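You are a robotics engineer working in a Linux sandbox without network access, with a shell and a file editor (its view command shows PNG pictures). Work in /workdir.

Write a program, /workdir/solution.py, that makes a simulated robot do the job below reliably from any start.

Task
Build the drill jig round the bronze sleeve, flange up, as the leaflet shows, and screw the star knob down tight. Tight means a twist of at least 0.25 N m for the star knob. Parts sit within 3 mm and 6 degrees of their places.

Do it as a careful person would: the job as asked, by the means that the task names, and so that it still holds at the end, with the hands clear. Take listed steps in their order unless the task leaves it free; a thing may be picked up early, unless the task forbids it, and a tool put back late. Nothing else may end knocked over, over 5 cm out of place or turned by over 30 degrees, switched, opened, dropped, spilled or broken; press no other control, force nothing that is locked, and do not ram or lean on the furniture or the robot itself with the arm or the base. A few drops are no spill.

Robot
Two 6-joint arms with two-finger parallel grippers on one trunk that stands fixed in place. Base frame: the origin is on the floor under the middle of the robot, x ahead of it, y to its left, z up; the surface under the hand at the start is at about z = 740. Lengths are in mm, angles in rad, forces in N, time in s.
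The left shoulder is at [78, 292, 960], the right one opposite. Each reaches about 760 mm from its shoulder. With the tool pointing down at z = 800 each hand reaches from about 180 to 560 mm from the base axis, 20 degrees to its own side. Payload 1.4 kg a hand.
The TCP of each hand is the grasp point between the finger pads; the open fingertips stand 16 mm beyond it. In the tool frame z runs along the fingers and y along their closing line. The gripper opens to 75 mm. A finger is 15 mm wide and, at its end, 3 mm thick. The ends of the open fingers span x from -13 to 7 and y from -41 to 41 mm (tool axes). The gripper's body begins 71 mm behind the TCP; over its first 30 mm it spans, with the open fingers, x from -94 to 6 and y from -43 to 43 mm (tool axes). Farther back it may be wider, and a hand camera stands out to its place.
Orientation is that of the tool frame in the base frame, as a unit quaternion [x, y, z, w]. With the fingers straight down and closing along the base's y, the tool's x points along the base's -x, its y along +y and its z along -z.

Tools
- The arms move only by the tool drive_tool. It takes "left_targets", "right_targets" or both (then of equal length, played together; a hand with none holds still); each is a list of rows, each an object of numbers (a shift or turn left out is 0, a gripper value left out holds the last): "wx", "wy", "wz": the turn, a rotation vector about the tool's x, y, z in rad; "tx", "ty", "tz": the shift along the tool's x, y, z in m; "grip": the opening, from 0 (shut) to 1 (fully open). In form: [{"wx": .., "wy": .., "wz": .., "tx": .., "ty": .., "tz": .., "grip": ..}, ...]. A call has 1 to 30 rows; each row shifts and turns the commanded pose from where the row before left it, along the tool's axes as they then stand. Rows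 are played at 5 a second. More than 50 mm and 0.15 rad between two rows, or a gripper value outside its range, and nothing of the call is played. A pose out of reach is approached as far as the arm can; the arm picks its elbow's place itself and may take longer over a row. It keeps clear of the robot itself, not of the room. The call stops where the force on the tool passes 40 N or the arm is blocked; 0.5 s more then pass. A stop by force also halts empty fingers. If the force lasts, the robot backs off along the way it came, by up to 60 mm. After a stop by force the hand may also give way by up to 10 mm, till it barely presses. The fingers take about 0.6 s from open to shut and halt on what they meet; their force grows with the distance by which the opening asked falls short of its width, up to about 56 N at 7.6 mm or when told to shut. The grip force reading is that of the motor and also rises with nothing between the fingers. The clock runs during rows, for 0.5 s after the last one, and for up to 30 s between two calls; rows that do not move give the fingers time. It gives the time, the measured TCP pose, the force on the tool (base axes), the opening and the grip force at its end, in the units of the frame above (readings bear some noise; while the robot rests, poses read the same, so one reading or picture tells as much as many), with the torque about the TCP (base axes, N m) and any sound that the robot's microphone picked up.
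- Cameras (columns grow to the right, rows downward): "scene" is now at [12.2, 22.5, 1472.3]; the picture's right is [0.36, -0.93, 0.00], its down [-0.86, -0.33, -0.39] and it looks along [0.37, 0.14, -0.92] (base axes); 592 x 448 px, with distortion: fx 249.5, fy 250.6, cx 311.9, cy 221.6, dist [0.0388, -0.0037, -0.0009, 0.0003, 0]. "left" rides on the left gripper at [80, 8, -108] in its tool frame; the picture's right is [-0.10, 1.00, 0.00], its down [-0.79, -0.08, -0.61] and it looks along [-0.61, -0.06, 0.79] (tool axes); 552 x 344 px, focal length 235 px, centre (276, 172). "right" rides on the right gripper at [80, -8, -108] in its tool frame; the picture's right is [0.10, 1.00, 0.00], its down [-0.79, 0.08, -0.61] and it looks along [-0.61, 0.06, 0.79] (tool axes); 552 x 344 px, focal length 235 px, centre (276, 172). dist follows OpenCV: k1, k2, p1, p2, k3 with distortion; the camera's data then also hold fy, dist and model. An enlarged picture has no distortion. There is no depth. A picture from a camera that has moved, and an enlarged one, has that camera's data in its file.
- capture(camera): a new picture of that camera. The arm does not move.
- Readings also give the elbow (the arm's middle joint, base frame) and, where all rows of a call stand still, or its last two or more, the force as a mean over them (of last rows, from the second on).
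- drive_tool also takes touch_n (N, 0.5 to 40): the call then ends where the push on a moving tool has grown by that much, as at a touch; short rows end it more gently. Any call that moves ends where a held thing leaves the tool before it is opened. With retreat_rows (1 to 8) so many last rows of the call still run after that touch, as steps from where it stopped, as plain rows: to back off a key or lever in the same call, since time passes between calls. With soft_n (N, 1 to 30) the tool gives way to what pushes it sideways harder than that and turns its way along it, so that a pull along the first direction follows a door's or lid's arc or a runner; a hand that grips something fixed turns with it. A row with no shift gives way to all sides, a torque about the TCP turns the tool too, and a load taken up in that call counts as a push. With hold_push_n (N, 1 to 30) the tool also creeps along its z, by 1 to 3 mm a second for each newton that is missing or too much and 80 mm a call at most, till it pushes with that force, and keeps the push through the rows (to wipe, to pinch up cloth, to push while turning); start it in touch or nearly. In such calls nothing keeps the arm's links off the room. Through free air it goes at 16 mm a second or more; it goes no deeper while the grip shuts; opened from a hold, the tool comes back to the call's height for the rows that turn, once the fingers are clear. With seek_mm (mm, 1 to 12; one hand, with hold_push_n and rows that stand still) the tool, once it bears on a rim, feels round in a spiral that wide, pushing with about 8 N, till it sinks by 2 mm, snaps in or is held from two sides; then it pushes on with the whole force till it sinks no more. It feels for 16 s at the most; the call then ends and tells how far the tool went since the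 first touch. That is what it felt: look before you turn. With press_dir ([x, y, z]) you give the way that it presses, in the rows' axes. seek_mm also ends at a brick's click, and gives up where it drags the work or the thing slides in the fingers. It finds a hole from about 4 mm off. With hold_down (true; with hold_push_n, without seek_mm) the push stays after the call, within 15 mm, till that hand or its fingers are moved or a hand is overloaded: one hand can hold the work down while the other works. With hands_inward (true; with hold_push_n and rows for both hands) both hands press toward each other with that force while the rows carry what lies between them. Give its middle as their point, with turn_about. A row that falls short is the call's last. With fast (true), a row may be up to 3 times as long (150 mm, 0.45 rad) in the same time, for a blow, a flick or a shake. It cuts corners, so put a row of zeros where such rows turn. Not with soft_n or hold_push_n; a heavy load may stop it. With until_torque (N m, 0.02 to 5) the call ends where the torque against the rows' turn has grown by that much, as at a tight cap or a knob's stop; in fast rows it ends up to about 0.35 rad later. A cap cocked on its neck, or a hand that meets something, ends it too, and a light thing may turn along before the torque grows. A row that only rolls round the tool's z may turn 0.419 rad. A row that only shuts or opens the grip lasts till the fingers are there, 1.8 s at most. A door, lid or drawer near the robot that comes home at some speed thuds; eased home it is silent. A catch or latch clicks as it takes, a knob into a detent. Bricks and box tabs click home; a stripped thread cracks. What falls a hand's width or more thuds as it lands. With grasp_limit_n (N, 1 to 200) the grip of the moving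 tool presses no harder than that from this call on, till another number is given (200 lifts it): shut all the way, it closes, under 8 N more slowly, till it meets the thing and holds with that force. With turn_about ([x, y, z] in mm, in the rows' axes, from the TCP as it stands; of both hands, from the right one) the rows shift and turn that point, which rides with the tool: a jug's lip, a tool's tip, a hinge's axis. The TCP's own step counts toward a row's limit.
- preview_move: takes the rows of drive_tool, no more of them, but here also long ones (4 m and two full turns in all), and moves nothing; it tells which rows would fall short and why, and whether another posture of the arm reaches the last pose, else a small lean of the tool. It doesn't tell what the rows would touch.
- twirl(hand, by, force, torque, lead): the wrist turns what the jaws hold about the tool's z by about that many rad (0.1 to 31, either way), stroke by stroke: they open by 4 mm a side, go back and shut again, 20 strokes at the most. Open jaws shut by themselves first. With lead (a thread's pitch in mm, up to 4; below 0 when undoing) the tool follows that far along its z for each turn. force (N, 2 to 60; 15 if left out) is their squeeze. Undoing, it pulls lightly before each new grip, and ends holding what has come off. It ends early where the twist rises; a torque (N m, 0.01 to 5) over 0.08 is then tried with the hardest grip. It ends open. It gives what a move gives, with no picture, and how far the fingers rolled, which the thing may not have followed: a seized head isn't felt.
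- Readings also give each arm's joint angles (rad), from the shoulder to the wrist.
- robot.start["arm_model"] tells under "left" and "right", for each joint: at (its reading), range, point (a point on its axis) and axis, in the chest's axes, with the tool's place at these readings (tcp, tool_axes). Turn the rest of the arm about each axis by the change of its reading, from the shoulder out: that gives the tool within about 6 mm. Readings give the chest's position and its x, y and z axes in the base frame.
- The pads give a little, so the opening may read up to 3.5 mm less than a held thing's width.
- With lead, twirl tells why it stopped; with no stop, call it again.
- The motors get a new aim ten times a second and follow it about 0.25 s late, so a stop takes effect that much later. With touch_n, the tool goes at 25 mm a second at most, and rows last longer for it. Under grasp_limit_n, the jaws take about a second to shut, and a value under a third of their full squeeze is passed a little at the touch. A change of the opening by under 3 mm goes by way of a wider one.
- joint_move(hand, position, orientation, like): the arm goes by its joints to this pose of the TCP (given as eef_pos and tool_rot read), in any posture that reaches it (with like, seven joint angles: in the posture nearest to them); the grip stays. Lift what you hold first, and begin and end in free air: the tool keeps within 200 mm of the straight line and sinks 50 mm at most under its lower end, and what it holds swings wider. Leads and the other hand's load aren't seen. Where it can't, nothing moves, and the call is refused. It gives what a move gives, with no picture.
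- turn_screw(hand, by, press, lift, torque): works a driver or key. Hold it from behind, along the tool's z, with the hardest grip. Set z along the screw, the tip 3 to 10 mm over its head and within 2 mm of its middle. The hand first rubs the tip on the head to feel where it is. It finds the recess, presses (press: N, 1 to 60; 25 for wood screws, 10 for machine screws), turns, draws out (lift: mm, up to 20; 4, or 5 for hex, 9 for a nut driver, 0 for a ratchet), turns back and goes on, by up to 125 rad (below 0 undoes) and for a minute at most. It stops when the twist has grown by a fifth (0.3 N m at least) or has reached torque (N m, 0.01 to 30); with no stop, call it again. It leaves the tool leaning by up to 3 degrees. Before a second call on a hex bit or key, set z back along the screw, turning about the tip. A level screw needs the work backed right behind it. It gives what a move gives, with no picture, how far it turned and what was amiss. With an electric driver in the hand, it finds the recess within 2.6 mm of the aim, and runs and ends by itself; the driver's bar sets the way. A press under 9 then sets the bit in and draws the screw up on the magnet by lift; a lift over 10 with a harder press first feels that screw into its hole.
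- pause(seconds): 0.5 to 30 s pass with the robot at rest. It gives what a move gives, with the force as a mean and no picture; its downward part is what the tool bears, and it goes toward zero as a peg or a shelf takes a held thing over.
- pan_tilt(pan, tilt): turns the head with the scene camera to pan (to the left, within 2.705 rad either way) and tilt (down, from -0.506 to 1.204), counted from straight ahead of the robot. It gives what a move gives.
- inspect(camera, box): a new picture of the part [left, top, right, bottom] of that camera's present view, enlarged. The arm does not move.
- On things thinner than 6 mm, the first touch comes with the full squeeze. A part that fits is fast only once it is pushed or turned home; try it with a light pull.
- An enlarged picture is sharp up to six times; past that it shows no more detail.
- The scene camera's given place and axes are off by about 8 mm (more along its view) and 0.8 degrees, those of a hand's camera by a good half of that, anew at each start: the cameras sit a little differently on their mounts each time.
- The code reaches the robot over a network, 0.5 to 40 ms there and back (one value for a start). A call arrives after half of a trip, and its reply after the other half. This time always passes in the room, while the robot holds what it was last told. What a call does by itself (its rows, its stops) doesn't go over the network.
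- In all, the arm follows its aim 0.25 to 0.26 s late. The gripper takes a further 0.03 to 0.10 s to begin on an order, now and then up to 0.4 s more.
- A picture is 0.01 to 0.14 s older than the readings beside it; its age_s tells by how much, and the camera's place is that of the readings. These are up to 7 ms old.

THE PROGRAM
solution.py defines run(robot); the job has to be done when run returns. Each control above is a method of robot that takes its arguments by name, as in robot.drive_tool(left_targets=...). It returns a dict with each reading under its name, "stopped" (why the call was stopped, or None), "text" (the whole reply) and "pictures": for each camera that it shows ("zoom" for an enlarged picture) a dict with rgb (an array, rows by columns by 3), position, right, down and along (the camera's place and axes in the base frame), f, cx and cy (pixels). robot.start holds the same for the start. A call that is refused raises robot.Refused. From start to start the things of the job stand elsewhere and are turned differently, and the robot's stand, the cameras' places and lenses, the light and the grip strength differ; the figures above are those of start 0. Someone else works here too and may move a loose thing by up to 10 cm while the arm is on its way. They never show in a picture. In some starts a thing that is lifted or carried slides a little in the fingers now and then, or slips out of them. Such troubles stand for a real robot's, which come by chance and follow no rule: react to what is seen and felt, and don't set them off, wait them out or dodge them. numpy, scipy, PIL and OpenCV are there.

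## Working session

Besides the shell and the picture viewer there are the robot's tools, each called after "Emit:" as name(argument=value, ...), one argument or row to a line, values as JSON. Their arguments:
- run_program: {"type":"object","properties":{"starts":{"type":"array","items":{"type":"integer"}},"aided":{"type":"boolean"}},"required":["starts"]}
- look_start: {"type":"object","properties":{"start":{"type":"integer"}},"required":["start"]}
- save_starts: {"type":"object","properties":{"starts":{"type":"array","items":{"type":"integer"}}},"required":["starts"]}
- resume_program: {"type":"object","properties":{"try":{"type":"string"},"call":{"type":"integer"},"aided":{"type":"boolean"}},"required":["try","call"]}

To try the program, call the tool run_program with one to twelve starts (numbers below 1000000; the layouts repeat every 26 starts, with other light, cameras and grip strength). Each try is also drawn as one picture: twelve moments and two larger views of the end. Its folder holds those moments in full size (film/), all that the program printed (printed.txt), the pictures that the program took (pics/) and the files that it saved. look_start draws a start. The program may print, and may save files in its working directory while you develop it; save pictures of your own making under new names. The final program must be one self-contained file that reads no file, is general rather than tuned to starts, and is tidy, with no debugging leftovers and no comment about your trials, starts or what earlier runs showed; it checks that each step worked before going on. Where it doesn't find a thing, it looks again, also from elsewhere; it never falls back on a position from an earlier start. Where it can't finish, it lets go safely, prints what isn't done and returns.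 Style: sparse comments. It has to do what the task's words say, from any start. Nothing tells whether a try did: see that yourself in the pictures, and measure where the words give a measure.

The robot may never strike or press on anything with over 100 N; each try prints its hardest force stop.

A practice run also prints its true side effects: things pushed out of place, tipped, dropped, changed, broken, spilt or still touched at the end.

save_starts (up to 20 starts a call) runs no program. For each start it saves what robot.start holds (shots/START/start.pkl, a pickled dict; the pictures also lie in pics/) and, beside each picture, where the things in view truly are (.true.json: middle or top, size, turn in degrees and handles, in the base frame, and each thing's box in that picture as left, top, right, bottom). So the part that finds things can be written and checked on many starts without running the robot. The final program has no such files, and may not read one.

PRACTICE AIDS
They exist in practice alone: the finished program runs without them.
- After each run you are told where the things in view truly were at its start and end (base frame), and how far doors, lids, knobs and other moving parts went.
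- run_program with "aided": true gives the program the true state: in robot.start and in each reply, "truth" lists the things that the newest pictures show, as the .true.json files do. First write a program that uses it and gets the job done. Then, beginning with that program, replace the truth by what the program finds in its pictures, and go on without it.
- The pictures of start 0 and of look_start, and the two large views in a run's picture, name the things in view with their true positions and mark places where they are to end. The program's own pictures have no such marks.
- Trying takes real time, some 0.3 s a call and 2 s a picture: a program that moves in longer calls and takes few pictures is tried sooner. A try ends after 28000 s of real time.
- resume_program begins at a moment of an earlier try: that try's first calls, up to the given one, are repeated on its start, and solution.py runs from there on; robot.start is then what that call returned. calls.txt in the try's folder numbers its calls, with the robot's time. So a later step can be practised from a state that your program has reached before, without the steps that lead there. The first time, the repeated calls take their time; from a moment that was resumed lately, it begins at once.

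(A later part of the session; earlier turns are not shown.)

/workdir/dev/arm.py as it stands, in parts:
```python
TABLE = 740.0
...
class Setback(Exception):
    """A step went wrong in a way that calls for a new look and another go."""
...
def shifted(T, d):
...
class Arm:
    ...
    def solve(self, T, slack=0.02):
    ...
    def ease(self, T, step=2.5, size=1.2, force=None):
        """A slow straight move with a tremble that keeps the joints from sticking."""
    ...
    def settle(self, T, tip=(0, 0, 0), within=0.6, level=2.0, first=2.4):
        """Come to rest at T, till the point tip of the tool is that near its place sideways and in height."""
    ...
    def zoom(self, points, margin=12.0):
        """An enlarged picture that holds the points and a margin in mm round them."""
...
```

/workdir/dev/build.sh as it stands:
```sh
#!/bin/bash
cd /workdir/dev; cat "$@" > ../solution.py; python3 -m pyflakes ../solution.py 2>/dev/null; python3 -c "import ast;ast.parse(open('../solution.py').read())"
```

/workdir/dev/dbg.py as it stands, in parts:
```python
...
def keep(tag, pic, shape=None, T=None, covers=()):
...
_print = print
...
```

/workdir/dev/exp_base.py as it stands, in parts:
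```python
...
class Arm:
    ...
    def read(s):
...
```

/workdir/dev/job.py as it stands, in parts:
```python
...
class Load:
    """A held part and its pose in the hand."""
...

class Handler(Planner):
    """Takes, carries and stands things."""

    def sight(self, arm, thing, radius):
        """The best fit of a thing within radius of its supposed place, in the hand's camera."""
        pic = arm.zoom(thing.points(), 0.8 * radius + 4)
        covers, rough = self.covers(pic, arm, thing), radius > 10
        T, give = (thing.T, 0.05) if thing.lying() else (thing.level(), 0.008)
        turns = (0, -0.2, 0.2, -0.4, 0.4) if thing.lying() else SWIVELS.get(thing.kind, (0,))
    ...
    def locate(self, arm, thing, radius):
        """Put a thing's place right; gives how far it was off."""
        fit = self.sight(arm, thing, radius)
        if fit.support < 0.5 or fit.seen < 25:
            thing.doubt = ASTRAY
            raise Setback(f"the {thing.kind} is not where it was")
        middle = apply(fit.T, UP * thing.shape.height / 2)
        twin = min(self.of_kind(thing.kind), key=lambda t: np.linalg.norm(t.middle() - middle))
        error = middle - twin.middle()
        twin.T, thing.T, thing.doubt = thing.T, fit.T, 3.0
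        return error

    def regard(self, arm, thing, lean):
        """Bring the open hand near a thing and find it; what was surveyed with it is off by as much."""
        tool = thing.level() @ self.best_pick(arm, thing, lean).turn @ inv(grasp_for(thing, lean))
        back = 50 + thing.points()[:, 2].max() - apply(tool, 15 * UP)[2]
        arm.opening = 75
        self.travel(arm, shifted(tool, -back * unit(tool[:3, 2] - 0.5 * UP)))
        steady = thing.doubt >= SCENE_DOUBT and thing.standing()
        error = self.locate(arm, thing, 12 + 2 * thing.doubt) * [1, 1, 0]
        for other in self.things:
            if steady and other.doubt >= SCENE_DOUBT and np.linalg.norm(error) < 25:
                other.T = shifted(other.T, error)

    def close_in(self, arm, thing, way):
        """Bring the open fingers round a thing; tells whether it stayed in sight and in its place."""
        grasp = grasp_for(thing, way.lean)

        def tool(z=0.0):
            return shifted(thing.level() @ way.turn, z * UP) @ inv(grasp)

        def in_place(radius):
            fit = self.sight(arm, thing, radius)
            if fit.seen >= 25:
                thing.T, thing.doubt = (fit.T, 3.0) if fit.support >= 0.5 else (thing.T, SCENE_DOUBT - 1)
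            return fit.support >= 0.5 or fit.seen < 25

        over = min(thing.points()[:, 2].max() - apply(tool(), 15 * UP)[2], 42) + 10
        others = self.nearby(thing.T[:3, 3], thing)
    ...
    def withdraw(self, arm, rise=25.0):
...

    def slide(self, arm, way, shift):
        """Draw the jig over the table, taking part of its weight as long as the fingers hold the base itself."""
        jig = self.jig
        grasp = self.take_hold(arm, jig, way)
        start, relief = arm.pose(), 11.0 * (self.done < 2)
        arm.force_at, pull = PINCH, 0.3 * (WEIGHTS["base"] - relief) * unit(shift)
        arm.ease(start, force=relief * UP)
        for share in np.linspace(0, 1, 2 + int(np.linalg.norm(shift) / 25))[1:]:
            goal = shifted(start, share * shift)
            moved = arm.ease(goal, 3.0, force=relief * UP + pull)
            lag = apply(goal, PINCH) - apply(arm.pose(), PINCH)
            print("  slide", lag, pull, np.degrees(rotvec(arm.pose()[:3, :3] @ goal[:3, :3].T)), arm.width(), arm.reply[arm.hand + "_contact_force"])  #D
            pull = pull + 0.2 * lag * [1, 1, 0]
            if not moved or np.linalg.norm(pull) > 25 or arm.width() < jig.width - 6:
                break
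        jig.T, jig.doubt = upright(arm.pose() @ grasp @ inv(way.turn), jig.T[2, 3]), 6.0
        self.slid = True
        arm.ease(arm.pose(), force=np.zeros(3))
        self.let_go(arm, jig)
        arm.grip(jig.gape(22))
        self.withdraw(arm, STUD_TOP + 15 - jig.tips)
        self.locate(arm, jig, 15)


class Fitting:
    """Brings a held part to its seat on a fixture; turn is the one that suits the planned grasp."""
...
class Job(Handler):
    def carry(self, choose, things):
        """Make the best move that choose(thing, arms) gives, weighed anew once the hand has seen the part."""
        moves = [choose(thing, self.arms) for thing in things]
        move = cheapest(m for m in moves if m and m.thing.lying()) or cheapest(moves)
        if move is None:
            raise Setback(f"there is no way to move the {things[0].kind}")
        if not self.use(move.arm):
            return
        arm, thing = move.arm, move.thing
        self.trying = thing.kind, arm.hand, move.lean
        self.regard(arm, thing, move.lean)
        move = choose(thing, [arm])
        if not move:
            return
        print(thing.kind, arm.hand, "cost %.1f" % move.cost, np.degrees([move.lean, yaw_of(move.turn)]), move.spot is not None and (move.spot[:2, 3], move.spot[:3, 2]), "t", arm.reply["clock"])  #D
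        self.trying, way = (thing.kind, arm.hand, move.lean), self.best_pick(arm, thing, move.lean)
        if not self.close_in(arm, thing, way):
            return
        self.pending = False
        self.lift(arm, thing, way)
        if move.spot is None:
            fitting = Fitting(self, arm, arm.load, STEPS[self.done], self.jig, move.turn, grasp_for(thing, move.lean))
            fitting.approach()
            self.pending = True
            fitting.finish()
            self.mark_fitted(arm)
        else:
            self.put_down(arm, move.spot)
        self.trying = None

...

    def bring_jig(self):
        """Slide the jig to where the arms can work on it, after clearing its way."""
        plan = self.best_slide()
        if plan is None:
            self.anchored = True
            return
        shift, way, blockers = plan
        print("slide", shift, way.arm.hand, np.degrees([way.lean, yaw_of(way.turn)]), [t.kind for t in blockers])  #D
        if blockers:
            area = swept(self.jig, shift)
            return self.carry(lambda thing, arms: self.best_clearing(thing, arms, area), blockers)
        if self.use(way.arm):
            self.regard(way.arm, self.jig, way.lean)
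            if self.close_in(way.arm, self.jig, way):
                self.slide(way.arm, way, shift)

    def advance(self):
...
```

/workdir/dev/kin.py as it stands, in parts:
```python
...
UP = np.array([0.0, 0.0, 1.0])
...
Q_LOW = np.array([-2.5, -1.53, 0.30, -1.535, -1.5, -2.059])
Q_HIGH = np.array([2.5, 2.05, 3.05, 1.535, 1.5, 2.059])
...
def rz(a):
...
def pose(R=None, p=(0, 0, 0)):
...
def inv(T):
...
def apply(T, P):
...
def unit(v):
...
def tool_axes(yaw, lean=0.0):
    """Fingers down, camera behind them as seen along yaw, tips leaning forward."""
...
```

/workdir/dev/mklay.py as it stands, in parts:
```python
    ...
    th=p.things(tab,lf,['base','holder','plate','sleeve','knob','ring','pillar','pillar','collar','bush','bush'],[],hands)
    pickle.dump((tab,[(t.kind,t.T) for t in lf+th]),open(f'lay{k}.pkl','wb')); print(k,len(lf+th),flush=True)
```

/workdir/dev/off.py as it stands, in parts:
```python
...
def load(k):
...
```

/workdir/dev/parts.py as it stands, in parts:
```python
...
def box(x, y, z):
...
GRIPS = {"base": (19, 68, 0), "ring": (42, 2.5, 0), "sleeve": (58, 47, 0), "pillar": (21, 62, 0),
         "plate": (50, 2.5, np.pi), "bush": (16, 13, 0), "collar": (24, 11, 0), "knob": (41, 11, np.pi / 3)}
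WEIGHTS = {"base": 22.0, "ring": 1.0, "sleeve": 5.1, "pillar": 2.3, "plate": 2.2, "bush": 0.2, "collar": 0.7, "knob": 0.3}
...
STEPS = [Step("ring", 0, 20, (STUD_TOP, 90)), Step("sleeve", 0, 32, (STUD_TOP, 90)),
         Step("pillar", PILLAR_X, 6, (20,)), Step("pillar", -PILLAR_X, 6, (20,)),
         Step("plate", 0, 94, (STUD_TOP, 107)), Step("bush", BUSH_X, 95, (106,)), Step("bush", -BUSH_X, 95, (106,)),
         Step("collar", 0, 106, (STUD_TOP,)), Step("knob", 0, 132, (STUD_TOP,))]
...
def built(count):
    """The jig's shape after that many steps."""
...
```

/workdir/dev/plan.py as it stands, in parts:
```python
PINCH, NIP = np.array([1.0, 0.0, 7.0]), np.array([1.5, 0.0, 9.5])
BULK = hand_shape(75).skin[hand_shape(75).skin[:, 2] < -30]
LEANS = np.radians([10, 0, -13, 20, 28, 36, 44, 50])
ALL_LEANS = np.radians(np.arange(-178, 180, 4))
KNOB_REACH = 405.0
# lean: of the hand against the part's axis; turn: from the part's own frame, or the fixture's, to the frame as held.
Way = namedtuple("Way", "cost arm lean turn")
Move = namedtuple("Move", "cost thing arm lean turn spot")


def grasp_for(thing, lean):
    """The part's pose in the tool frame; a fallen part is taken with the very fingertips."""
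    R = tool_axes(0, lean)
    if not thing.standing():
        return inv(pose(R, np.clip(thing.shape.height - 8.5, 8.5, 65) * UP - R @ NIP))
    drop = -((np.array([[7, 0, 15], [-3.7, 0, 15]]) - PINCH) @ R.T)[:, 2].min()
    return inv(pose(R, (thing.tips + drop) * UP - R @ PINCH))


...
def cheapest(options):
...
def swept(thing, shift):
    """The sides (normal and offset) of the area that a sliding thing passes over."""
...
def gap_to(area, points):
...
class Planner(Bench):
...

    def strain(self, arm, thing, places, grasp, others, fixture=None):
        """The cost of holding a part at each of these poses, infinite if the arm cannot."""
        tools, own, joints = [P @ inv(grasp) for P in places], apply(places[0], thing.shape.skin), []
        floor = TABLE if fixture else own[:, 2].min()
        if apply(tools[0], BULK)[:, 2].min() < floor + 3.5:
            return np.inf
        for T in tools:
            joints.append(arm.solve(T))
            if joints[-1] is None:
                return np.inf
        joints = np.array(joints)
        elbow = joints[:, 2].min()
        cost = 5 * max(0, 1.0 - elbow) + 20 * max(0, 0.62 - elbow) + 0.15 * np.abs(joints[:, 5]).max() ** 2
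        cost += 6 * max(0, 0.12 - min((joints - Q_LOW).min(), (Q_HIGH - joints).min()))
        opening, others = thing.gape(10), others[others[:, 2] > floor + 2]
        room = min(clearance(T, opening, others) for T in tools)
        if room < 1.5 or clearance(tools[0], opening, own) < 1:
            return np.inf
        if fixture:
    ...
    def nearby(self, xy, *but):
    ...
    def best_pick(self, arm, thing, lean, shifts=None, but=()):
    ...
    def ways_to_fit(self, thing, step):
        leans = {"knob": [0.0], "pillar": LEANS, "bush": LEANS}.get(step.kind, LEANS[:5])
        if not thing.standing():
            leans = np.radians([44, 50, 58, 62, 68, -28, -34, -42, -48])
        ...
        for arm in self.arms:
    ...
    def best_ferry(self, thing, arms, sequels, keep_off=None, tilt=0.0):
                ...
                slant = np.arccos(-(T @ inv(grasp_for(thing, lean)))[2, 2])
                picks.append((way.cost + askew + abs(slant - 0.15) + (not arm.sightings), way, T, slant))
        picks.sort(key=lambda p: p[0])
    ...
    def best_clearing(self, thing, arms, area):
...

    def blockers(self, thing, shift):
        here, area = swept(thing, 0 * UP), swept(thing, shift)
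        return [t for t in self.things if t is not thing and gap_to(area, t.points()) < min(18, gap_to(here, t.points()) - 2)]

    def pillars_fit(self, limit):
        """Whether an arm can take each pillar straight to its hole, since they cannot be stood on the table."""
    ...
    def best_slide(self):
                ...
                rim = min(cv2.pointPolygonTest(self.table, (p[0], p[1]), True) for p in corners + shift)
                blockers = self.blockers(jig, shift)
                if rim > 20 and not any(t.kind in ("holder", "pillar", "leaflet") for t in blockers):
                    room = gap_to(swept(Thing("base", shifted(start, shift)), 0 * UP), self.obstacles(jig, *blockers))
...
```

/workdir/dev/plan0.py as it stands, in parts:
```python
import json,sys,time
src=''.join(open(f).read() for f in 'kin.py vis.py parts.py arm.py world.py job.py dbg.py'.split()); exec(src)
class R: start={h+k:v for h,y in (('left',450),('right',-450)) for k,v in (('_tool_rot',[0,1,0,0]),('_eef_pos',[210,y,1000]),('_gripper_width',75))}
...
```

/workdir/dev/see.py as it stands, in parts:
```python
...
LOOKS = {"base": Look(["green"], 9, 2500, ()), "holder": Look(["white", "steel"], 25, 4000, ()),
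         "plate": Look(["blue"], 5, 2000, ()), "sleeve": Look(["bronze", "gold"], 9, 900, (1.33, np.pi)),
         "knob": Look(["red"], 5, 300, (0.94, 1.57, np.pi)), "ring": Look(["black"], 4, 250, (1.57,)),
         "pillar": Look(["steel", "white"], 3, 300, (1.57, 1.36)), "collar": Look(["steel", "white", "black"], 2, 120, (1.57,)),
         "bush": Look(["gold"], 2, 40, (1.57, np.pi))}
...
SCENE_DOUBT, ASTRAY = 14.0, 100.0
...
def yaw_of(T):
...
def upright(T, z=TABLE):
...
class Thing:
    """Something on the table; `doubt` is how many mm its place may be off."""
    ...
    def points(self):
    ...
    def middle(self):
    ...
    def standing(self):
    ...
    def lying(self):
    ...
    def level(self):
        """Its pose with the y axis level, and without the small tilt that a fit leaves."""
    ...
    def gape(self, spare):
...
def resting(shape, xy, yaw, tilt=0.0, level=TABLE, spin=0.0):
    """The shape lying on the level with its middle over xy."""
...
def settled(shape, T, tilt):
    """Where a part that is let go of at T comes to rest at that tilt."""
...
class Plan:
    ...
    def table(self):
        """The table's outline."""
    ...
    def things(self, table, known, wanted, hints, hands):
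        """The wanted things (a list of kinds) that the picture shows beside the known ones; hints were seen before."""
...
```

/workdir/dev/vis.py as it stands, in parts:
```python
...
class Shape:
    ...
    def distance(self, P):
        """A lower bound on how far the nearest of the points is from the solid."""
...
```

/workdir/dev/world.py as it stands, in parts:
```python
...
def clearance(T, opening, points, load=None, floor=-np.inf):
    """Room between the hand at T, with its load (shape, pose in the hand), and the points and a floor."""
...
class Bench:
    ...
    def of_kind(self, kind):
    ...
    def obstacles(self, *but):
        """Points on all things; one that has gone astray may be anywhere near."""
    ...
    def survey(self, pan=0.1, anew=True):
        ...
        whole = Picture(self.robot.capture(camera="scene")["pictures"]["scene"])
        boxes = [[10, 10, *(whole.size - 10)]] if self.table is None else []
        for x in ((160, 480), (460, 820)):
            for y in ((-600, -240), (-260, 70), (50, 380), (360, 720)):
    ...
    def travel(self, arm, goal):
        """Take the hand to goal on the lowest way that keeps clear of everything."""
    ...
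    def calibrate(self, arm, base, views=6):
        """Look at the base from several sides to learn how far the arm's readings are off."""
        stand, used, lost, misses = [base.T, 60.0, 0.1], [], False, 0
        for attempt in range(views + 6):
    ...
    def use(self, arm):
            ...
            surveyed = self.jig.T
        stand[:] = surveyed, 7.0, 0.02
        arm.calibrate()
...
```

```bash
cd /workdir/dev && cat > sub.py <<'E'
def sub(path, pairs):
    s=open(path).read()
    for a,b in pairs:
        assert s.count(a)==1,(path,s.count(a),a)
        s=s.replace(a,b)
    open(path,'w').write(s)
def cut(path,start,end,new):
    s=open(path).read(); a=s.index(start); b=s.index(end,a) if end else len(s)
    open(path,'w').write(s[:a]+new+s[b:])
E
python3 - <<'E'
from sub import *
sub('world.py',[
("""        boxes = [[10, 10, *(whole.size - 10)]] if self.table is None else []
""","""        boxes = [[10, 10, *(whole.size - 10)]]
"""),
("stand, used, lost, misses = [base.T, 60.0, 0.1], [], False, 0","stand, used, lost, misses = [upright(base.T), 60.0, 0.1], [], False, 0"),
("stand[:] = surveyed, 7.0, 0.02","stand[:] = upright(surveyed), 7.0, 0.02"),
])
sub('plan.py',[
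("LEANS = np.radians([10, 0, -13, 20, 28, 36, 44, 50])","LEANS = np.radians([10, 0, -13, 20, 28, 36, 44, 50, 54, 57, 62, 68])"),
("""Move = namedtuple("Move", "cost thing arm lean turn spot")
""","""Move = namedtuple("Move", "cost thing arm lean turn spot")
Drag = namedtuple("Drag", "cost thing arm axes shift blockers")
"""),
("""    return inv(pose(R, (thing.tips + drop) * UP - R @ PINCH))
""","""    T = pose(R, (thing.tips + drop) * UP - R @ PINCH)
    rise = np.clip(5.5 - apply(T, BULK)[:, 2].min(), 0, np.clip(thing.shape.height - thing.tips - 9, 0, 4))
    return inv(shifted(T, rise * UP))


def pressing(thing, axes, shift):
    \"\"\"The tool's pose and opening with which the fingertips bear on top of a part that is to be drawn along.\"\"\"
    skin, tips = apply(thing.level(), thing.shape.skin), box((-3.7, 7.1), (-2.8, 2.8), [15]) @ axes.T
    crest = skin[skin[:, 2] > skin[:, 2].max() - 1.5].mean(0)
    if not thing.lying():
        crest[:2] = thing.middle()[:2] - 7 * (thing.shape.height > 20) * unit(shift[:2])
    return pose(axes, crest - tips[tips[:, 2] < tips[:, 2].min() + 1].mean(0)), 0.4 * thing.width * thing.lying()
"""),
("""        leans = {"knob": [0.0], "pillar": LEANS, "bush": LEANS}.get(step.kind, LEANS[:5])
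""","""        leans = {"knob": [0.0], "pillar": LEANS, "bush": LEANS[:8]}.get(step.kind, LEANS[:5])
"""),
("""    def pillars_fit(self, limit):""","""    def plight(self, thing, shift, others):
        \"\"\"How hard a part would be to take after that shift; long parts are easier where they point at a shoulder.\"\"\"
        xy, axis = (thing.middle() + shift)[:2], thing.T[:2, 0 if thing.kind == "plate" else 2]
        ways = [xy - arm.shoulder for arm in self.arms]
        reach = min(np.hypot(*d) + 110 * abs(unit(d) @ [axis[1], -axis[0]]) for d in ways)
        gap = others.query(thing.points()[::3, :2] + shift[:2])[0].min()
        return max(reach - 570, 0) / 25 + max(270 - xy[0], 0) / 15 + max(35 - gap, 0) / 4

    def best_press(self, thing, shift, blockers):
        \"\"\"Cost, arm and tool axes of the best way to draw a part along.\"\"\"
        others, floor, ways = self.nearby(thing.middle(), thing, *blockers), thing.points()[:, 2].min(), []
        for arm in self.arms:
            toward = np.arctan2(*(thing.middle()[:2] - arm.shoulder)[::-1])
            if thing.lying():
                axes = [tool_axes(yaw_of(thing.level()) + a, lean) for a in (0, np.pi) for lean in LEANS[:9]]
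            else:
                axes = [tool_axes(toward + a, lean) @ rz(roll) for a in (0, -0.4, 0.4) for lean in LEANS[:9] for roll in (0, -1.5, 1.5)]
            for R in axes:
                T, opening = pressing(thing, R, shift)
                cost = self.posture(arm, [shifted(T, d) for d in (0 * UP, 25 * UP, shift)])
                if cost < np.inf:
                    room = min(clearance(shifted(T, s * shift), opening, others[others[:, 2] > floor + 2]) for s in (0, 0.5, 1))
                    room = min(room, apply(T, BULK)[:, 2].min() - floor - 2)
                    ways += [(cost + 0.15 * max(0, 24 - room) + 1 + R[2, 2] + (not arm.sightings), arm, R)] * int(room > 1.5)
        return cheapest(ways)

    def best_drag(self, thing):
        \"\"\"The best way to draw a part that is hard to take to where that is easier.\"\"\"
        if thing.standing() and thing.kind in ("sleeve", "pillar", "bush"):
            return None
        options, now = [], self.plight(thing, 0 * UP, cKDTree(self.obstacles(thing)[:, :2]))
        for shift in [length * rz(a)[:, 0] for length in (25, 50, 80, 110) for a in np.arange(0, 6.2, np.pi / 8)]:
            blockers = self.blockers(thing, shift, 10)
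            rim = min(cv2.pointPolygonTest(self.table, (p[0], p[1]), True) for p in thing.points()[::5] + shift)
            if rim > 20 and not any(t.kind in FIXED for t in blockers):
                then = self.plight(thing, shift, cKDTree(self.obstacles(thing, *blockers)[:, :2]))
                options += [(then + np.linalg.norm(shift) / 70 + 4 * len(blockers), shift, blockers)] * int(then < now - 0.9)
        return cheapest(Drag(cost + way[0], thing, *way[1:], shift, blockers) for cost, shift, blockers in sorted(options, key=lambda o: o[0])[:8]
                        for way in [self.best_press(thing, shift, blockers)] if way)

    def pillars_fit(self, limit):"""),
("""    def blockers(self, thing, shift):
        here, area = swept(thing, 0 * UP), swept(thing, shift)
        return [t for t in self.things if t is not thing and gap_to(area, t.points()) < min(18, gap_to(here, t.points()) - 2)]
""","""    def blockers(self, thing, shift, margin):
        here, area = swept(thing, 0 * UP), swept(thing, shift)
        return [t for t in self.things if t is not thing and gap_to(area, t.points()) < min(margin, gap_to(here, t.points()) - 2)]
"""),
("blockers = self.blockers(jig, shift)","blockers = self.blockers(jig, shift, 18)"),
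("""not any(t.kind in ("holder", "pillar", "leaflet") for t in blockers)""","""not any(t.kind in FIXED for t in blockers)"""),
("KNOB_REACH = 405.0\n","KNOB_REACH = 405.0\nFIXED = (\"base\", \"holder\", \"pillar\", \"leaflet\")\n"),
])
cut('plan.py','    def strain(self','        opening, others = thing.gape(10)','''    def posture(self, arm, tools):
        """The cost of taking the tool to each of these poses, infinite if the arm cannot."""
        joints = []
        for T in tools:
            joints.append(arm.solve(T))
            if joints[-1] is None:
                return np.inf
        joints = np.array(joints)
        elbow, play = joints[:, 2].min(), min((joints - Q_LOW).min(), (Q_HIGH - joints).min())
        return 5 * max(0, 1.0 - elbow) + 20 * max(0, 0.62 - elbow) + 6 * max(0, 0.12 - play) + 0.15 * np.abs(joints[:, 5]).max() ** 2

    def strain(self, arm, thing, places, grasp, others, fixture=None):
        """The cost of holding a part at each of these poses, infinite if that cannot be done."""
        tools, own = [P @ inv(grasp) for P in places], apply(places[0], thing.shape.skin)
        floor = TABLE if fixture else own[:, 2].min()
        cost = self.posture(arm, tools) if apply(tools[0], BULK)[:, 2].min() > floor + 3.5 else np.inf
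        if cost == np.inf:
            return cost
''')
sub('job.py',[
("if fit.support < 0.5 or fit.seen < 25:","if fit.support < 0.47 or fit.seen < 25:"),
("""(fit.T, 3.0) if fit.support >= 0.5 else (thing.T, SCENE_DOUBT - 1)
            return fit.support >= 0.5 or fit.seen < 25""","""(fit.T, 3.0) if fit.support >= 0.42 else (thing.T, SCENE_DOUBT - 1)
            return fit.support >= 0.42 or fit.seen < 25"""),
("""    def regard(self, arm, thing, lean):
        \"\"\"Bring the open hand near a thing and find it; what was surveyed with it is off by as much.\"\"\"
        tool = thing.level() @ self.best_pick(arm, thing, lean).turn @ inv(grasp_for(thing, lean))
""","""    def regard(self, arm, thing, tool):
        \"\"\"Bring the open hand near that pose and find the thing; what was surveyed with it is off by as much.\"\"\"
"""),
("""        self.regard(arm, thing, move.lean)
""","""        self.regard(arm, thing, holding(thing, self.best_pick(arm, thing, move.lean)))
"""),
("self.regard(way.arm, self.jig, way.lean)","self.regard(way.arm, self.jig, holding(self.jig, way))"),
("""        grasp = grasp_for(thing, way.lean)

        def tool(z=0.0):
            return shifted(thing.level() @ way.turn, z * UP) @ inv(grasp)
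""","""        def tool(z=0.0):
            return shifted(holding(thing, way), z * UP)
"""),
("""class Handler(Planner):""","""def holding(thing, way):
    return thing.level() @ way.turn @ inv(grasp_for(thing, way.lean))


class Handler(Planner):"""),
("""    def slide(self, arm, way, shift):""","""    def drag(self, arm, thing, axes, shift):
        \"\"\"Press the fingertips on a part and draw it over the table.\"\"\"
        def tool(z):
            return shifted(pressing(thing, axes, shift)[0], z * UP)

        self.regard(arm, thing, tool(0))
        arm.opening, arm.force_at = pressing(thing, axes, shift)[1], 15 * UP
        self.travel(arm, tool(14))
        for z in (14, 5):
            arm.settle(tool(z), arm.force_at, 1.2, 2.5)
            self.locate(arm, thing, 6)
        arm.settle(tool(2), arm.force_at, 1.0, 2.5, first=1.2)
        start, press = tool(-1), -(2.5 + 0.6 * WEIGHTS[thing.kind]) * UP
        arm.ease(start, 0.8, force=press)
        pull = 0.45 * (WEIGHTS[thing.kind] - press[2]) * unit(shift)
        print("  pressed", arm.pose()[:3, 3] - start[:3, 3])  #D
        arm.ease(shifted(start, 6 * unit(shift)), 1.0, force=press + pull)
        arm.ease(shifted(start, shift), 2.5)
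        print("  dragged", arm.pose()[:3, 3] - start[:3, 3])  #D
        keep("dragged", arm.zoom(shifted(thing.T, shift)[None, :3, 3], 60))  #D
        thing.T = shifted(thing.T, (arm.pose() - start)[:3, 3] * [1, 1, 0])
        arm.ease(arm.pose(), force=np.zeros(3))
        self.withdraw(arm, 35)

    def slide(self, arm, way, shift):"""),
("""        if move is None:
            raise Setback(f"there is no way to move the {things[0].kind}")
""","""        if move is None or (move.cost > 12 and move.thing.shape.height < 20):
            drag = cheapest(self.best_drag(thing) for thing in things)
            if drag:
                return self.bring_part(drag)
        if move is None:
            raise Setback(f"there is no way to move the {things[0].kind}")
"""),
("""        if blockers:
            area = swept(self.jig, shift)
            return self.carry(lambda thing, arms: self.best_clearing(thing, arms, area), blockers)
        if self.use(way.arm):
""","""        if blockers:
            self.clear(swept(self.jig, shift), blockers)
        elif self.use(way.arm):
"""),
("""    def bring_jig(self):""","""    def clear(self, area, blockers):
        self.carry(lambda thing, arms: self.best_clearing(thing, arms, area), blockers, False)

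    def bring_part(self, drag):
        print("drag", drag.thing.kind, drag.arm.hand, "cost %.1f" % drag.cost, drag.shift, drag.axes[:, 2], [t.kind for t in drag.blockers])  #D
        if drag.blockers:
            self.clear(swept(drag.thing, drag.shift), drag.blockers)
        elif self.use(drag.arm):
            self.drag(drag.arm, drag.thing, drag.axes, drag.shift)
            self.survey()

    def bring_jig(self):"""),
("def carry(self, choose, things):","def carry(self, choose, things, may_drag=True):"),
("if move is None or (move.cost > 12 and move.thing.shape.height < 20):","if may_drag and (move is None or (move.cost > 12 and move.thing.shape.height < 20)):"),
])
E
cat > plan4.py <<'E'
"""plan4.py seed prob layouts: dry run of the whole plan, with things shoved at random"""
exec(open('off.py').read())
class Dry(Job):
    def use(s,arm): s.busy=arm; arm.sightings=[1]; return True
    def survey(s,*a,**k): pass
    def regard(s,*a): pass
    def close_in(s,*a): return True
    def lift(s,arm,thing,way): s.things.remove(thing); arm.load=Load(thing,None); s.last=thing; s.log.append('%s%s%d'%(thing.kind[:3],arm.hand[0].upper(),round(np.degrees(way.lean))))
    def put_down(s,arm,spot):
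        t=s.last; tl=min((0,)+LOOKS[t.kind].tilts,key=lambda a:abs(a-np.arccos(min(spot[2,2],1)))); t.T=settled(t.shape,spot,tl); s.things.append(t); s.log[-1]+='>'
    def slide(s,arm,way,shift): s.jig.T=shifted(s.jig.T,shift); s.slid=True; s.log.append('SLIDE')
    def drag(s,arm,thing,axes,shift): thing.T=shifted(thing.T,shift); s.log.append('DRAG(%s %d,%d lean %d)'%(thing.kind,*shift[:2],np.degrees(np.arccos(-axes[2,2]))))
    def clear_of_jig(s,arm): pass
Fitting.approach=Fitting.finish=lambda s:None
def print(*a,**k):
    if a and a[0] not in('slide','drag') and a[0] not in GRIPS: _print(*a,**k)
R.start['clock']=0
def make(k):
    j=Dry(R); j.table,th=pickle.load(open(f'lay{k}.pkl','rb')); j.things=[Thing(*a) for a in th]; j.jig=j.of_kind('base')[0]; j.log=[]
    return j
def free(j,t,gap):
    return t.shape.distance(apply(inv(t.T),j.obstacles(t)))>gap and all(o.shape.distance(apply(inv(o.T),t.points()))>gap for o in j.things if o is not t) and min(cv2.pointPolygonTest(j.table,(p[0],p[1]),True) for p in t.points()[::4])>10
def reach(t): return min(np.hypot(t.T[0,3]-60,t.T[1,3]-s) for s in (300,-300))
rng=np.random.default_rng(int(sys.argv[1])); shove,fall=map(float,sys.argv[2].split(','))
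for k in map(int,sys.argv[3:]):
    j=make(k); t0=time.time(); seen=-1; n=0
    while j.done<9:
        step=STEPS[j.done]; t=j.of_kind(step.kind)[0]
        if seen<j.done:
            seen=j.done; n=0; T0=t.T
            if step.kind!='pillar' and rng.random()<shove:
                while 1:
                    t.T=shifted(T0,rng.uniform(50,100)*rz(rng.uniform(0,6.28))[:,0])
                    if free(j,t,12) and reach(t)<712: break
                j.log.append('[shove %d]'%reach(t))
            elif step.kind not in('ring','plate') and rng.random()<fall:
                while 1:
                    tilt=rng.choice([a for a in LOOKS[t.kind].tilts if a!=1.36])
                    t.T=resting(t.shape,T0[:2,3]+rng.uniform(0,.5)*(j.jig.T[:2,3]-T0[:2,3])+rng.normal(size=2)*35,rng.uniform(0,6.28),tilt,spin=np.pi/6)
                    if free(j,t,.5): break
                j.log.append('[fall %.1f r%d gap %d]'%(tilt,reach(t),t.shape.distance(apply(inv(t.T),j.obstacles(t)))))
        try: j.advance(); n+=1
        except Setback as e: j.log.append('FAIL %s at %s'%(e,t.T[:2,3].round())); n=99
        if n>12:
            j.log.append('FAIL'); j.things.remove(t); j.done+=1; j.jig.shape=built(j.done)
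    _print(k,'%.0fs'%(time.time()-t0),' '.join(j.log),flush=True)
E
./build.sh $(cat files.txt); python3 plan4.py 0 0,0 16 17 19 18 15 13 14 20 1 2 & python3 plan4.py 0 0,0 3 4 5 6 7 8 9 10 11 12; wait
```

```text
16 39s SLIDE rinL-13 sleL28 pilL20 pilL36 DRAG(plate -56,56 lean 27) plaL20 busL0 busL0 colL10 knoR44> knoL0
3 45s SLIDE rinL-13 sleL10 pilL28 pilL36 plaL10 busL0 busL28 colL10 knoL0
17 29s rinL-13 sleL10 pilL20 pilL-13 plaL10 busL0 busL-13 colR57> colL10 knoL0
4 47s plaL10> SLIDE rinL-13 sleL10 pilR28 pilR36 plaL10 busR-13 busR10> busL0 colR28 knoR10> knoL0
19 57s rinL44> rinL-13 sleL10 pilL28 pilR28 plaL10 busR10> busL-13 busR28 colL10 knoR10> knoL0
5 33s sleL10> SLIDE rinL-13 sleL10 pilL28 pilL36 plaL10 busL0 busL0 colL10 knoL0
6 35s knoL10> SLIDE rinL-13 sleL10 pilL36 pilL44 plaL10 busL-13 busL0 colL-13 knoL0
18 44s rinL-13 sleL10 pilL36 pilR20 plaL10 busL0 busL50> busL-13 colL10 knoL0
15 38s rinL-13 sleL20 pilL36 pilR28 plaL10 busL28 busR28 colL10 knoR-13> knoL0
7 64s SLIDE rinR-13 sleL10 pilL54 pilR20 plaL10 busL36> busL-13 busL50> busL-13 colL20 knoR10> knoL0
13 48s rinL-13 sleL10 pilL36 pilL36 plaL50> plaL10 busL0 busR20> busL0 colL10 knoR10> knoL0
8 32s rinL-13 sleL10 pilL36 pilR28 plaL28 busL-13 busL-13 colL28 knoR44> knoL0
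14 41s SLIDE rinL-13 sleL0 pilL20 pilL-13 plaL10 busL0 busL57> busL0 colR20 knoL0
9 41s rinL-13 sleL20 pilL36 pilR20 plaL10 busR-13 busR54> busR-13 colR-13 knoR10> knoL0
10 40s SLIDE rinL-13 sleL10 pilL28 pilL36 plaL10 busL28 busR10> busL0 colL10 knoR28> knoL0
20 57s plaL10> SLIDE rinL-13 sleL10 pilL28 pilL28 plaL10 busL-13 busL36> busL0 colL10 knoL0
11 45s SLIDE rinL-13 sleL10 pilL36 pilL36 plaL54> plaL10 busL28 busL36> busL0 colL10 knoL0
1 37s rinL-13 sleL10 pilR28 pilR10 plaL20 busL-13 busR-13 colL10 knoL0
12 37s rinL-13 sleL10 pilL36 pilR20 plaL20 busL-13 busL0 colL28 knoR36> knoL0
2 44s rinL20> rinR-13 sleR28 pilR0 pilR0 plaL0> plaR20 busR-13 busR-13 colR28 knoR0
```

```bash
cd /workdir/dev && python3 - <<'E'
from sub import *
sub('plan.py',[("picks.append((way.cost + askew + abs(slant - 0.15) + (not arm.sightings), way, T, slant))",
"picks.append((way.cost + askew + abs(slant - 0.15) + 15 * max(slant - 0.75, 0) + (not arm.sightings), way, T, slant))")])
sub('job.py',[("move.cost > 12 and","move.cost > 10 and")])
E
python3 plan4.py 1 0.5,0 16 17 19 18 15 13 14 20 1 2 & python3 plan4.py 1 0.5,0 3 4 5 6 7 8 9 10 11 12; wait
```

```text
16 38s SLIDE rinL-13 sleL28 pilL20 pilL36 [shove 485] plaL0 busL0 busL0 [shove 428] colL10 [shove 627] knoR44> knoL0
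3 48s SLIDE rinL-13 sleL10 pilL28 pilL36 [shove 387] plaL10 busL0 busL28 [shove 432] colL10 [shove 365] knoL0
17 32s [shove 434] rinL-13 [shove 459] sleL10 pilL20 pilL-13 plaL10 [shove 374] busL0 busL-13 colR54> colL10 knoL0
4 48s [shove 405] plaL10> SLIDE rinL-13 [shove 427] sleL10 pilR28 pilR36 plaL10 [shove 433] busR-13 busL0 colR28 knoR10> knoL0
19 55s [shove 553] rinL-13 [shove 334] sleL10 pilL28 pilR28 plaL10 busR10> busL-13 busR28 colL10 knoR10> knoL0
5 39s [shove 499] sleL10> SLIDE rinL-13 [shove 512] sleL20 pilL28 pilL36 plaL10 busL0 busL0 colL10 knoL0
6 38s knoL10> SLIDE rinL-13 [shove 310] sleL10 pilL36 pilL44 plaL10 busL-13 [shove 490] busL28 colL-13 [shove 315] knoL0
18 50s rinL-13 [shove 298] sleL10 pilL36 pilR20 [shove 541] plaL20 busL0 busL44> busL-13 [shove 367] colL10 knoL0
15 50s [shove 413] rinL-13 sleL20 pilL36 pilR28 plaL10 busL28 [shove 641] busR44> busL-13 colL10 knoR-13> knoL0
7 59s SLIDE rinR-13 [shove 442] sleL10 pilL54 pilR20 plaL10 [shove 346] busL-13 busL44> busL-13 colL20 [shove 322] knoR10> knoL0
8 35s [shove 422] rinL-13 [shove 391] sleL10 pilL36 pilR28 plaL28 busL-13 busL-13 colL28 knoR44> knoL0
13 46s [shove 408] rinL-13 [shove 432] sleL10 pilL36 pilL36 [shove 509] plaL20 busL0 [shove 443] busR10> busL-13 colL10 knoR10> knoL0
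9 51s rinL-13 [shove 555] sleL28 pilL36 pilR20 plaL10 [shove 320] busR-13 busR44> busR-13 colR-13 knoR10> knoL0
14 53s SLIDE rinL-13 [shove 264] sleL10 pilL20 pilL-13 plaL10 [shove 577] busL0 busL36> busL0 colR20 knoL0
10 46s [shove 509] SLIDE rinL-13 [shove 190] sleL0 pilL28 pilL36 plaL10 busL28 busR10> busL0 colL10 knoR28> knoL0
20 63s [shove 307] plaL10> SLIDE rinL-13 [shove 476] sleL10 pilL28 pilL28 plaL10 busL-13 busL36> busL0 colL10 knoL0
11 41s [shove 326] SLIDE rinL-13 sleL10 pilL36 pilL36 DRAG(plate -101,-42 lean 27) plaL10 [shove 477] busL28 [shove 505] busL0 colL10 [shove 455] knoL28> knoL0
1 37s [shove 420] rinL-13 sleL10 pilR28 pilR10 plaL20 [shove 491] busL-13 [shove 534] busL-13 colL10 [shove 497] knoR10> knoL0
12 35s [shove 250] rinL-13 sleL10 pilL36 pilR20 plaL20 [shove 342] busL-13 [shove 332] busL0 [shove 600] colL28 [shove 658] knoR44> knoL0
2 51s rinL20> rinR-13 sleR28 pilR0 pilR0 plaL0> plaR20 [shove 486] busR0 [shove 500] busR-13 [shove 558] colL28> colR10 [shove 277] knoR0
```

```bash
cd /workdir/dev; timeout 560 python3 plan4.py 2 0,0.6 16 17 19 18 15 13 & timeout 560 python3 plan4.py 2 0,0.6 3 4 5 6 7 8; wait
```

```text
16 53s SLIDE rinL-13 sleL28 [fall 1.6 r453 gap 11] pilL-48 [fall 1.6 r494 gap 6] pilL-48 DRAG(plate -56,56 lean 27) plaL20 [fall 1.6 r421 gap 42] busR-38> busL0 [fall 3.1 r339 gap 24] busR-130> busL-38> busL-13 colL10 [fall 3.1 r626 gap 97] knoR-130> knoL-34> knoL0
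3 75s SLIDE rinL-13 sleL10 [fall 1.6 r504 gap 20] pilL-48 [fall 1.6 r526 gap 2] pilL102> pilL-42 plaL10 [fall 1.6 r445 gap 30] busR-38> busL0 [fall 3.1 r480 gap 65] busL-130> busL-38> busL-13 colL10 [fall 3.1 r408 gap 47] knoR-130> knoL-46> knoL0
17 34s rinL-13 sleL10 [fall 1.6 r410 gap 13] pilL-42 pilL10 plaL10 [fall 3.1 r232 gap 149] busL-13 [fall 1.6 r217 gap 74] busL54> busL-13 [fall 1.6 r719 gap 43] FAIL there is no way to move the collar at [736. -52.] FAIL [fall 3.1 r362 gap 76] knoL-130> knoL-34> knoL0
4 61s plaL10> SLIDE rinL-13 sleL10 [fall 1.6 r540 gap 19] pilL-42 pilR28 plaL10 [fall 1.6 r375 gap 36] busL62> busR-13 [fall 1.6 r398 gap 39] busR-38> busL0 [fall 1.6 r240 gap 69] colR66> colL10 [fall 3.1 r306 gap 216] knoR-130> knoL-34> knoL0
19 73s rinL44> rinL-13 [fall 1.3 r280 gap 70] sleL46> sleL10 [fall 1.6 r453 gap 9] pilL-48 [fall 1.6 r464 gap 11] pilL-48 plaL10 [fall 3.1 r455 gap 23] busR10> busL-13 busL-130> busL-38> busL-13 [fall 1.6 r431 gap 49] colL-38> colL10 [fall 1.6 r418 gap 95] knoL-38> knoL0
5 37s sleL10> SLIDE rinL-13 [fall 1.3 r412 gap 26] sleL66> sleL10 [fall 1.6 r473 gap 26] pilL-48 [fall 1.6 r462 gap 4] pilL-48 plaL10 busL0 busL0 colL10 knoL0
18 46s rinL-13 sleL10 pilL36 [fall 1.6 r455 gap 43] pilL-48 plaL10 busL0 [fall 3.1 r622 gap 32] busL-130> busL-42> busL-13 colL10 knoL0
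6 58s knoL10> SLIDE rinL-13 [fall 3.1 r290 gap 22] sleL-130> sleR-22> sleL10 pilL36 [fall 1.6 r468 gap 22] pilL-48 plaL10 [fall 3.1 r339 gap 20] busL-13 [fall 1.6 r306 gap 36] busR-38> busL0 colL-13 [fall 1.6 r332 gap 47] knoL58> knoL0
7 74s SLIDE rinR-13 [fall 1.3 r303 gap 6] sleL50> sleL10 pilL54 pilR20 plaL10 busL36> busL-13 [fall 1.6 r533 gap 74] busL-38> busL-13 colL20 [fall 1.6 r343 gap 68] knoR-38> knoL0
15 102s rinL-13 [fall 3.1 r476 gap 49] sleL-130> sleL-30> sleL10 [fall 1.6 r519 gap 19] pilL-48 pilR28 plaL10 [fall 1.6 r442 gap 71] busR98> busL-38> busL-13 [fall 3.1 r584 gap 24] busR-130> busL-38> busL-13 [fall 1.6 r383 gap 6] colR70> colR-38> colL10 [fall 1.6 r256 gap 124] knoL-50> knoL0
13 73s rinL-13 sleL10 pilL36 [fall 1.6 r517 gap 14] pilL-82> pilL-42 plaL44> plaL10 [fall 3.1 r504 gap 57] busL0 [fall 1.6 r449 gap 29] busL-98> busL-38> busL-13 [fall 1.6 r367 gap 48] colL-38> colL10 [fall 1.6 r473 gap 66] knoL-34> knoL0
8 84s rinL-13 sleL10 [fall 1.6 r506 gap 3] pilL-42 pilR28 plaL28 [fall 1.6 r474 gap 46] busL98> busL58> busL0 [fall 3.1 r376 gap 130] busR-130> busL-50> busL-13 [fall 1.6 r537 gap 88] colL102> colL-38> colL10 [fall 1.6 r601 gap 1] DRAG(knob -19,46 lean 50) knoL-42> knoL0
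```

```bash
cd /workdir/dev; ./build.sh $(cat files.txt)
```

```text
(no output)
```

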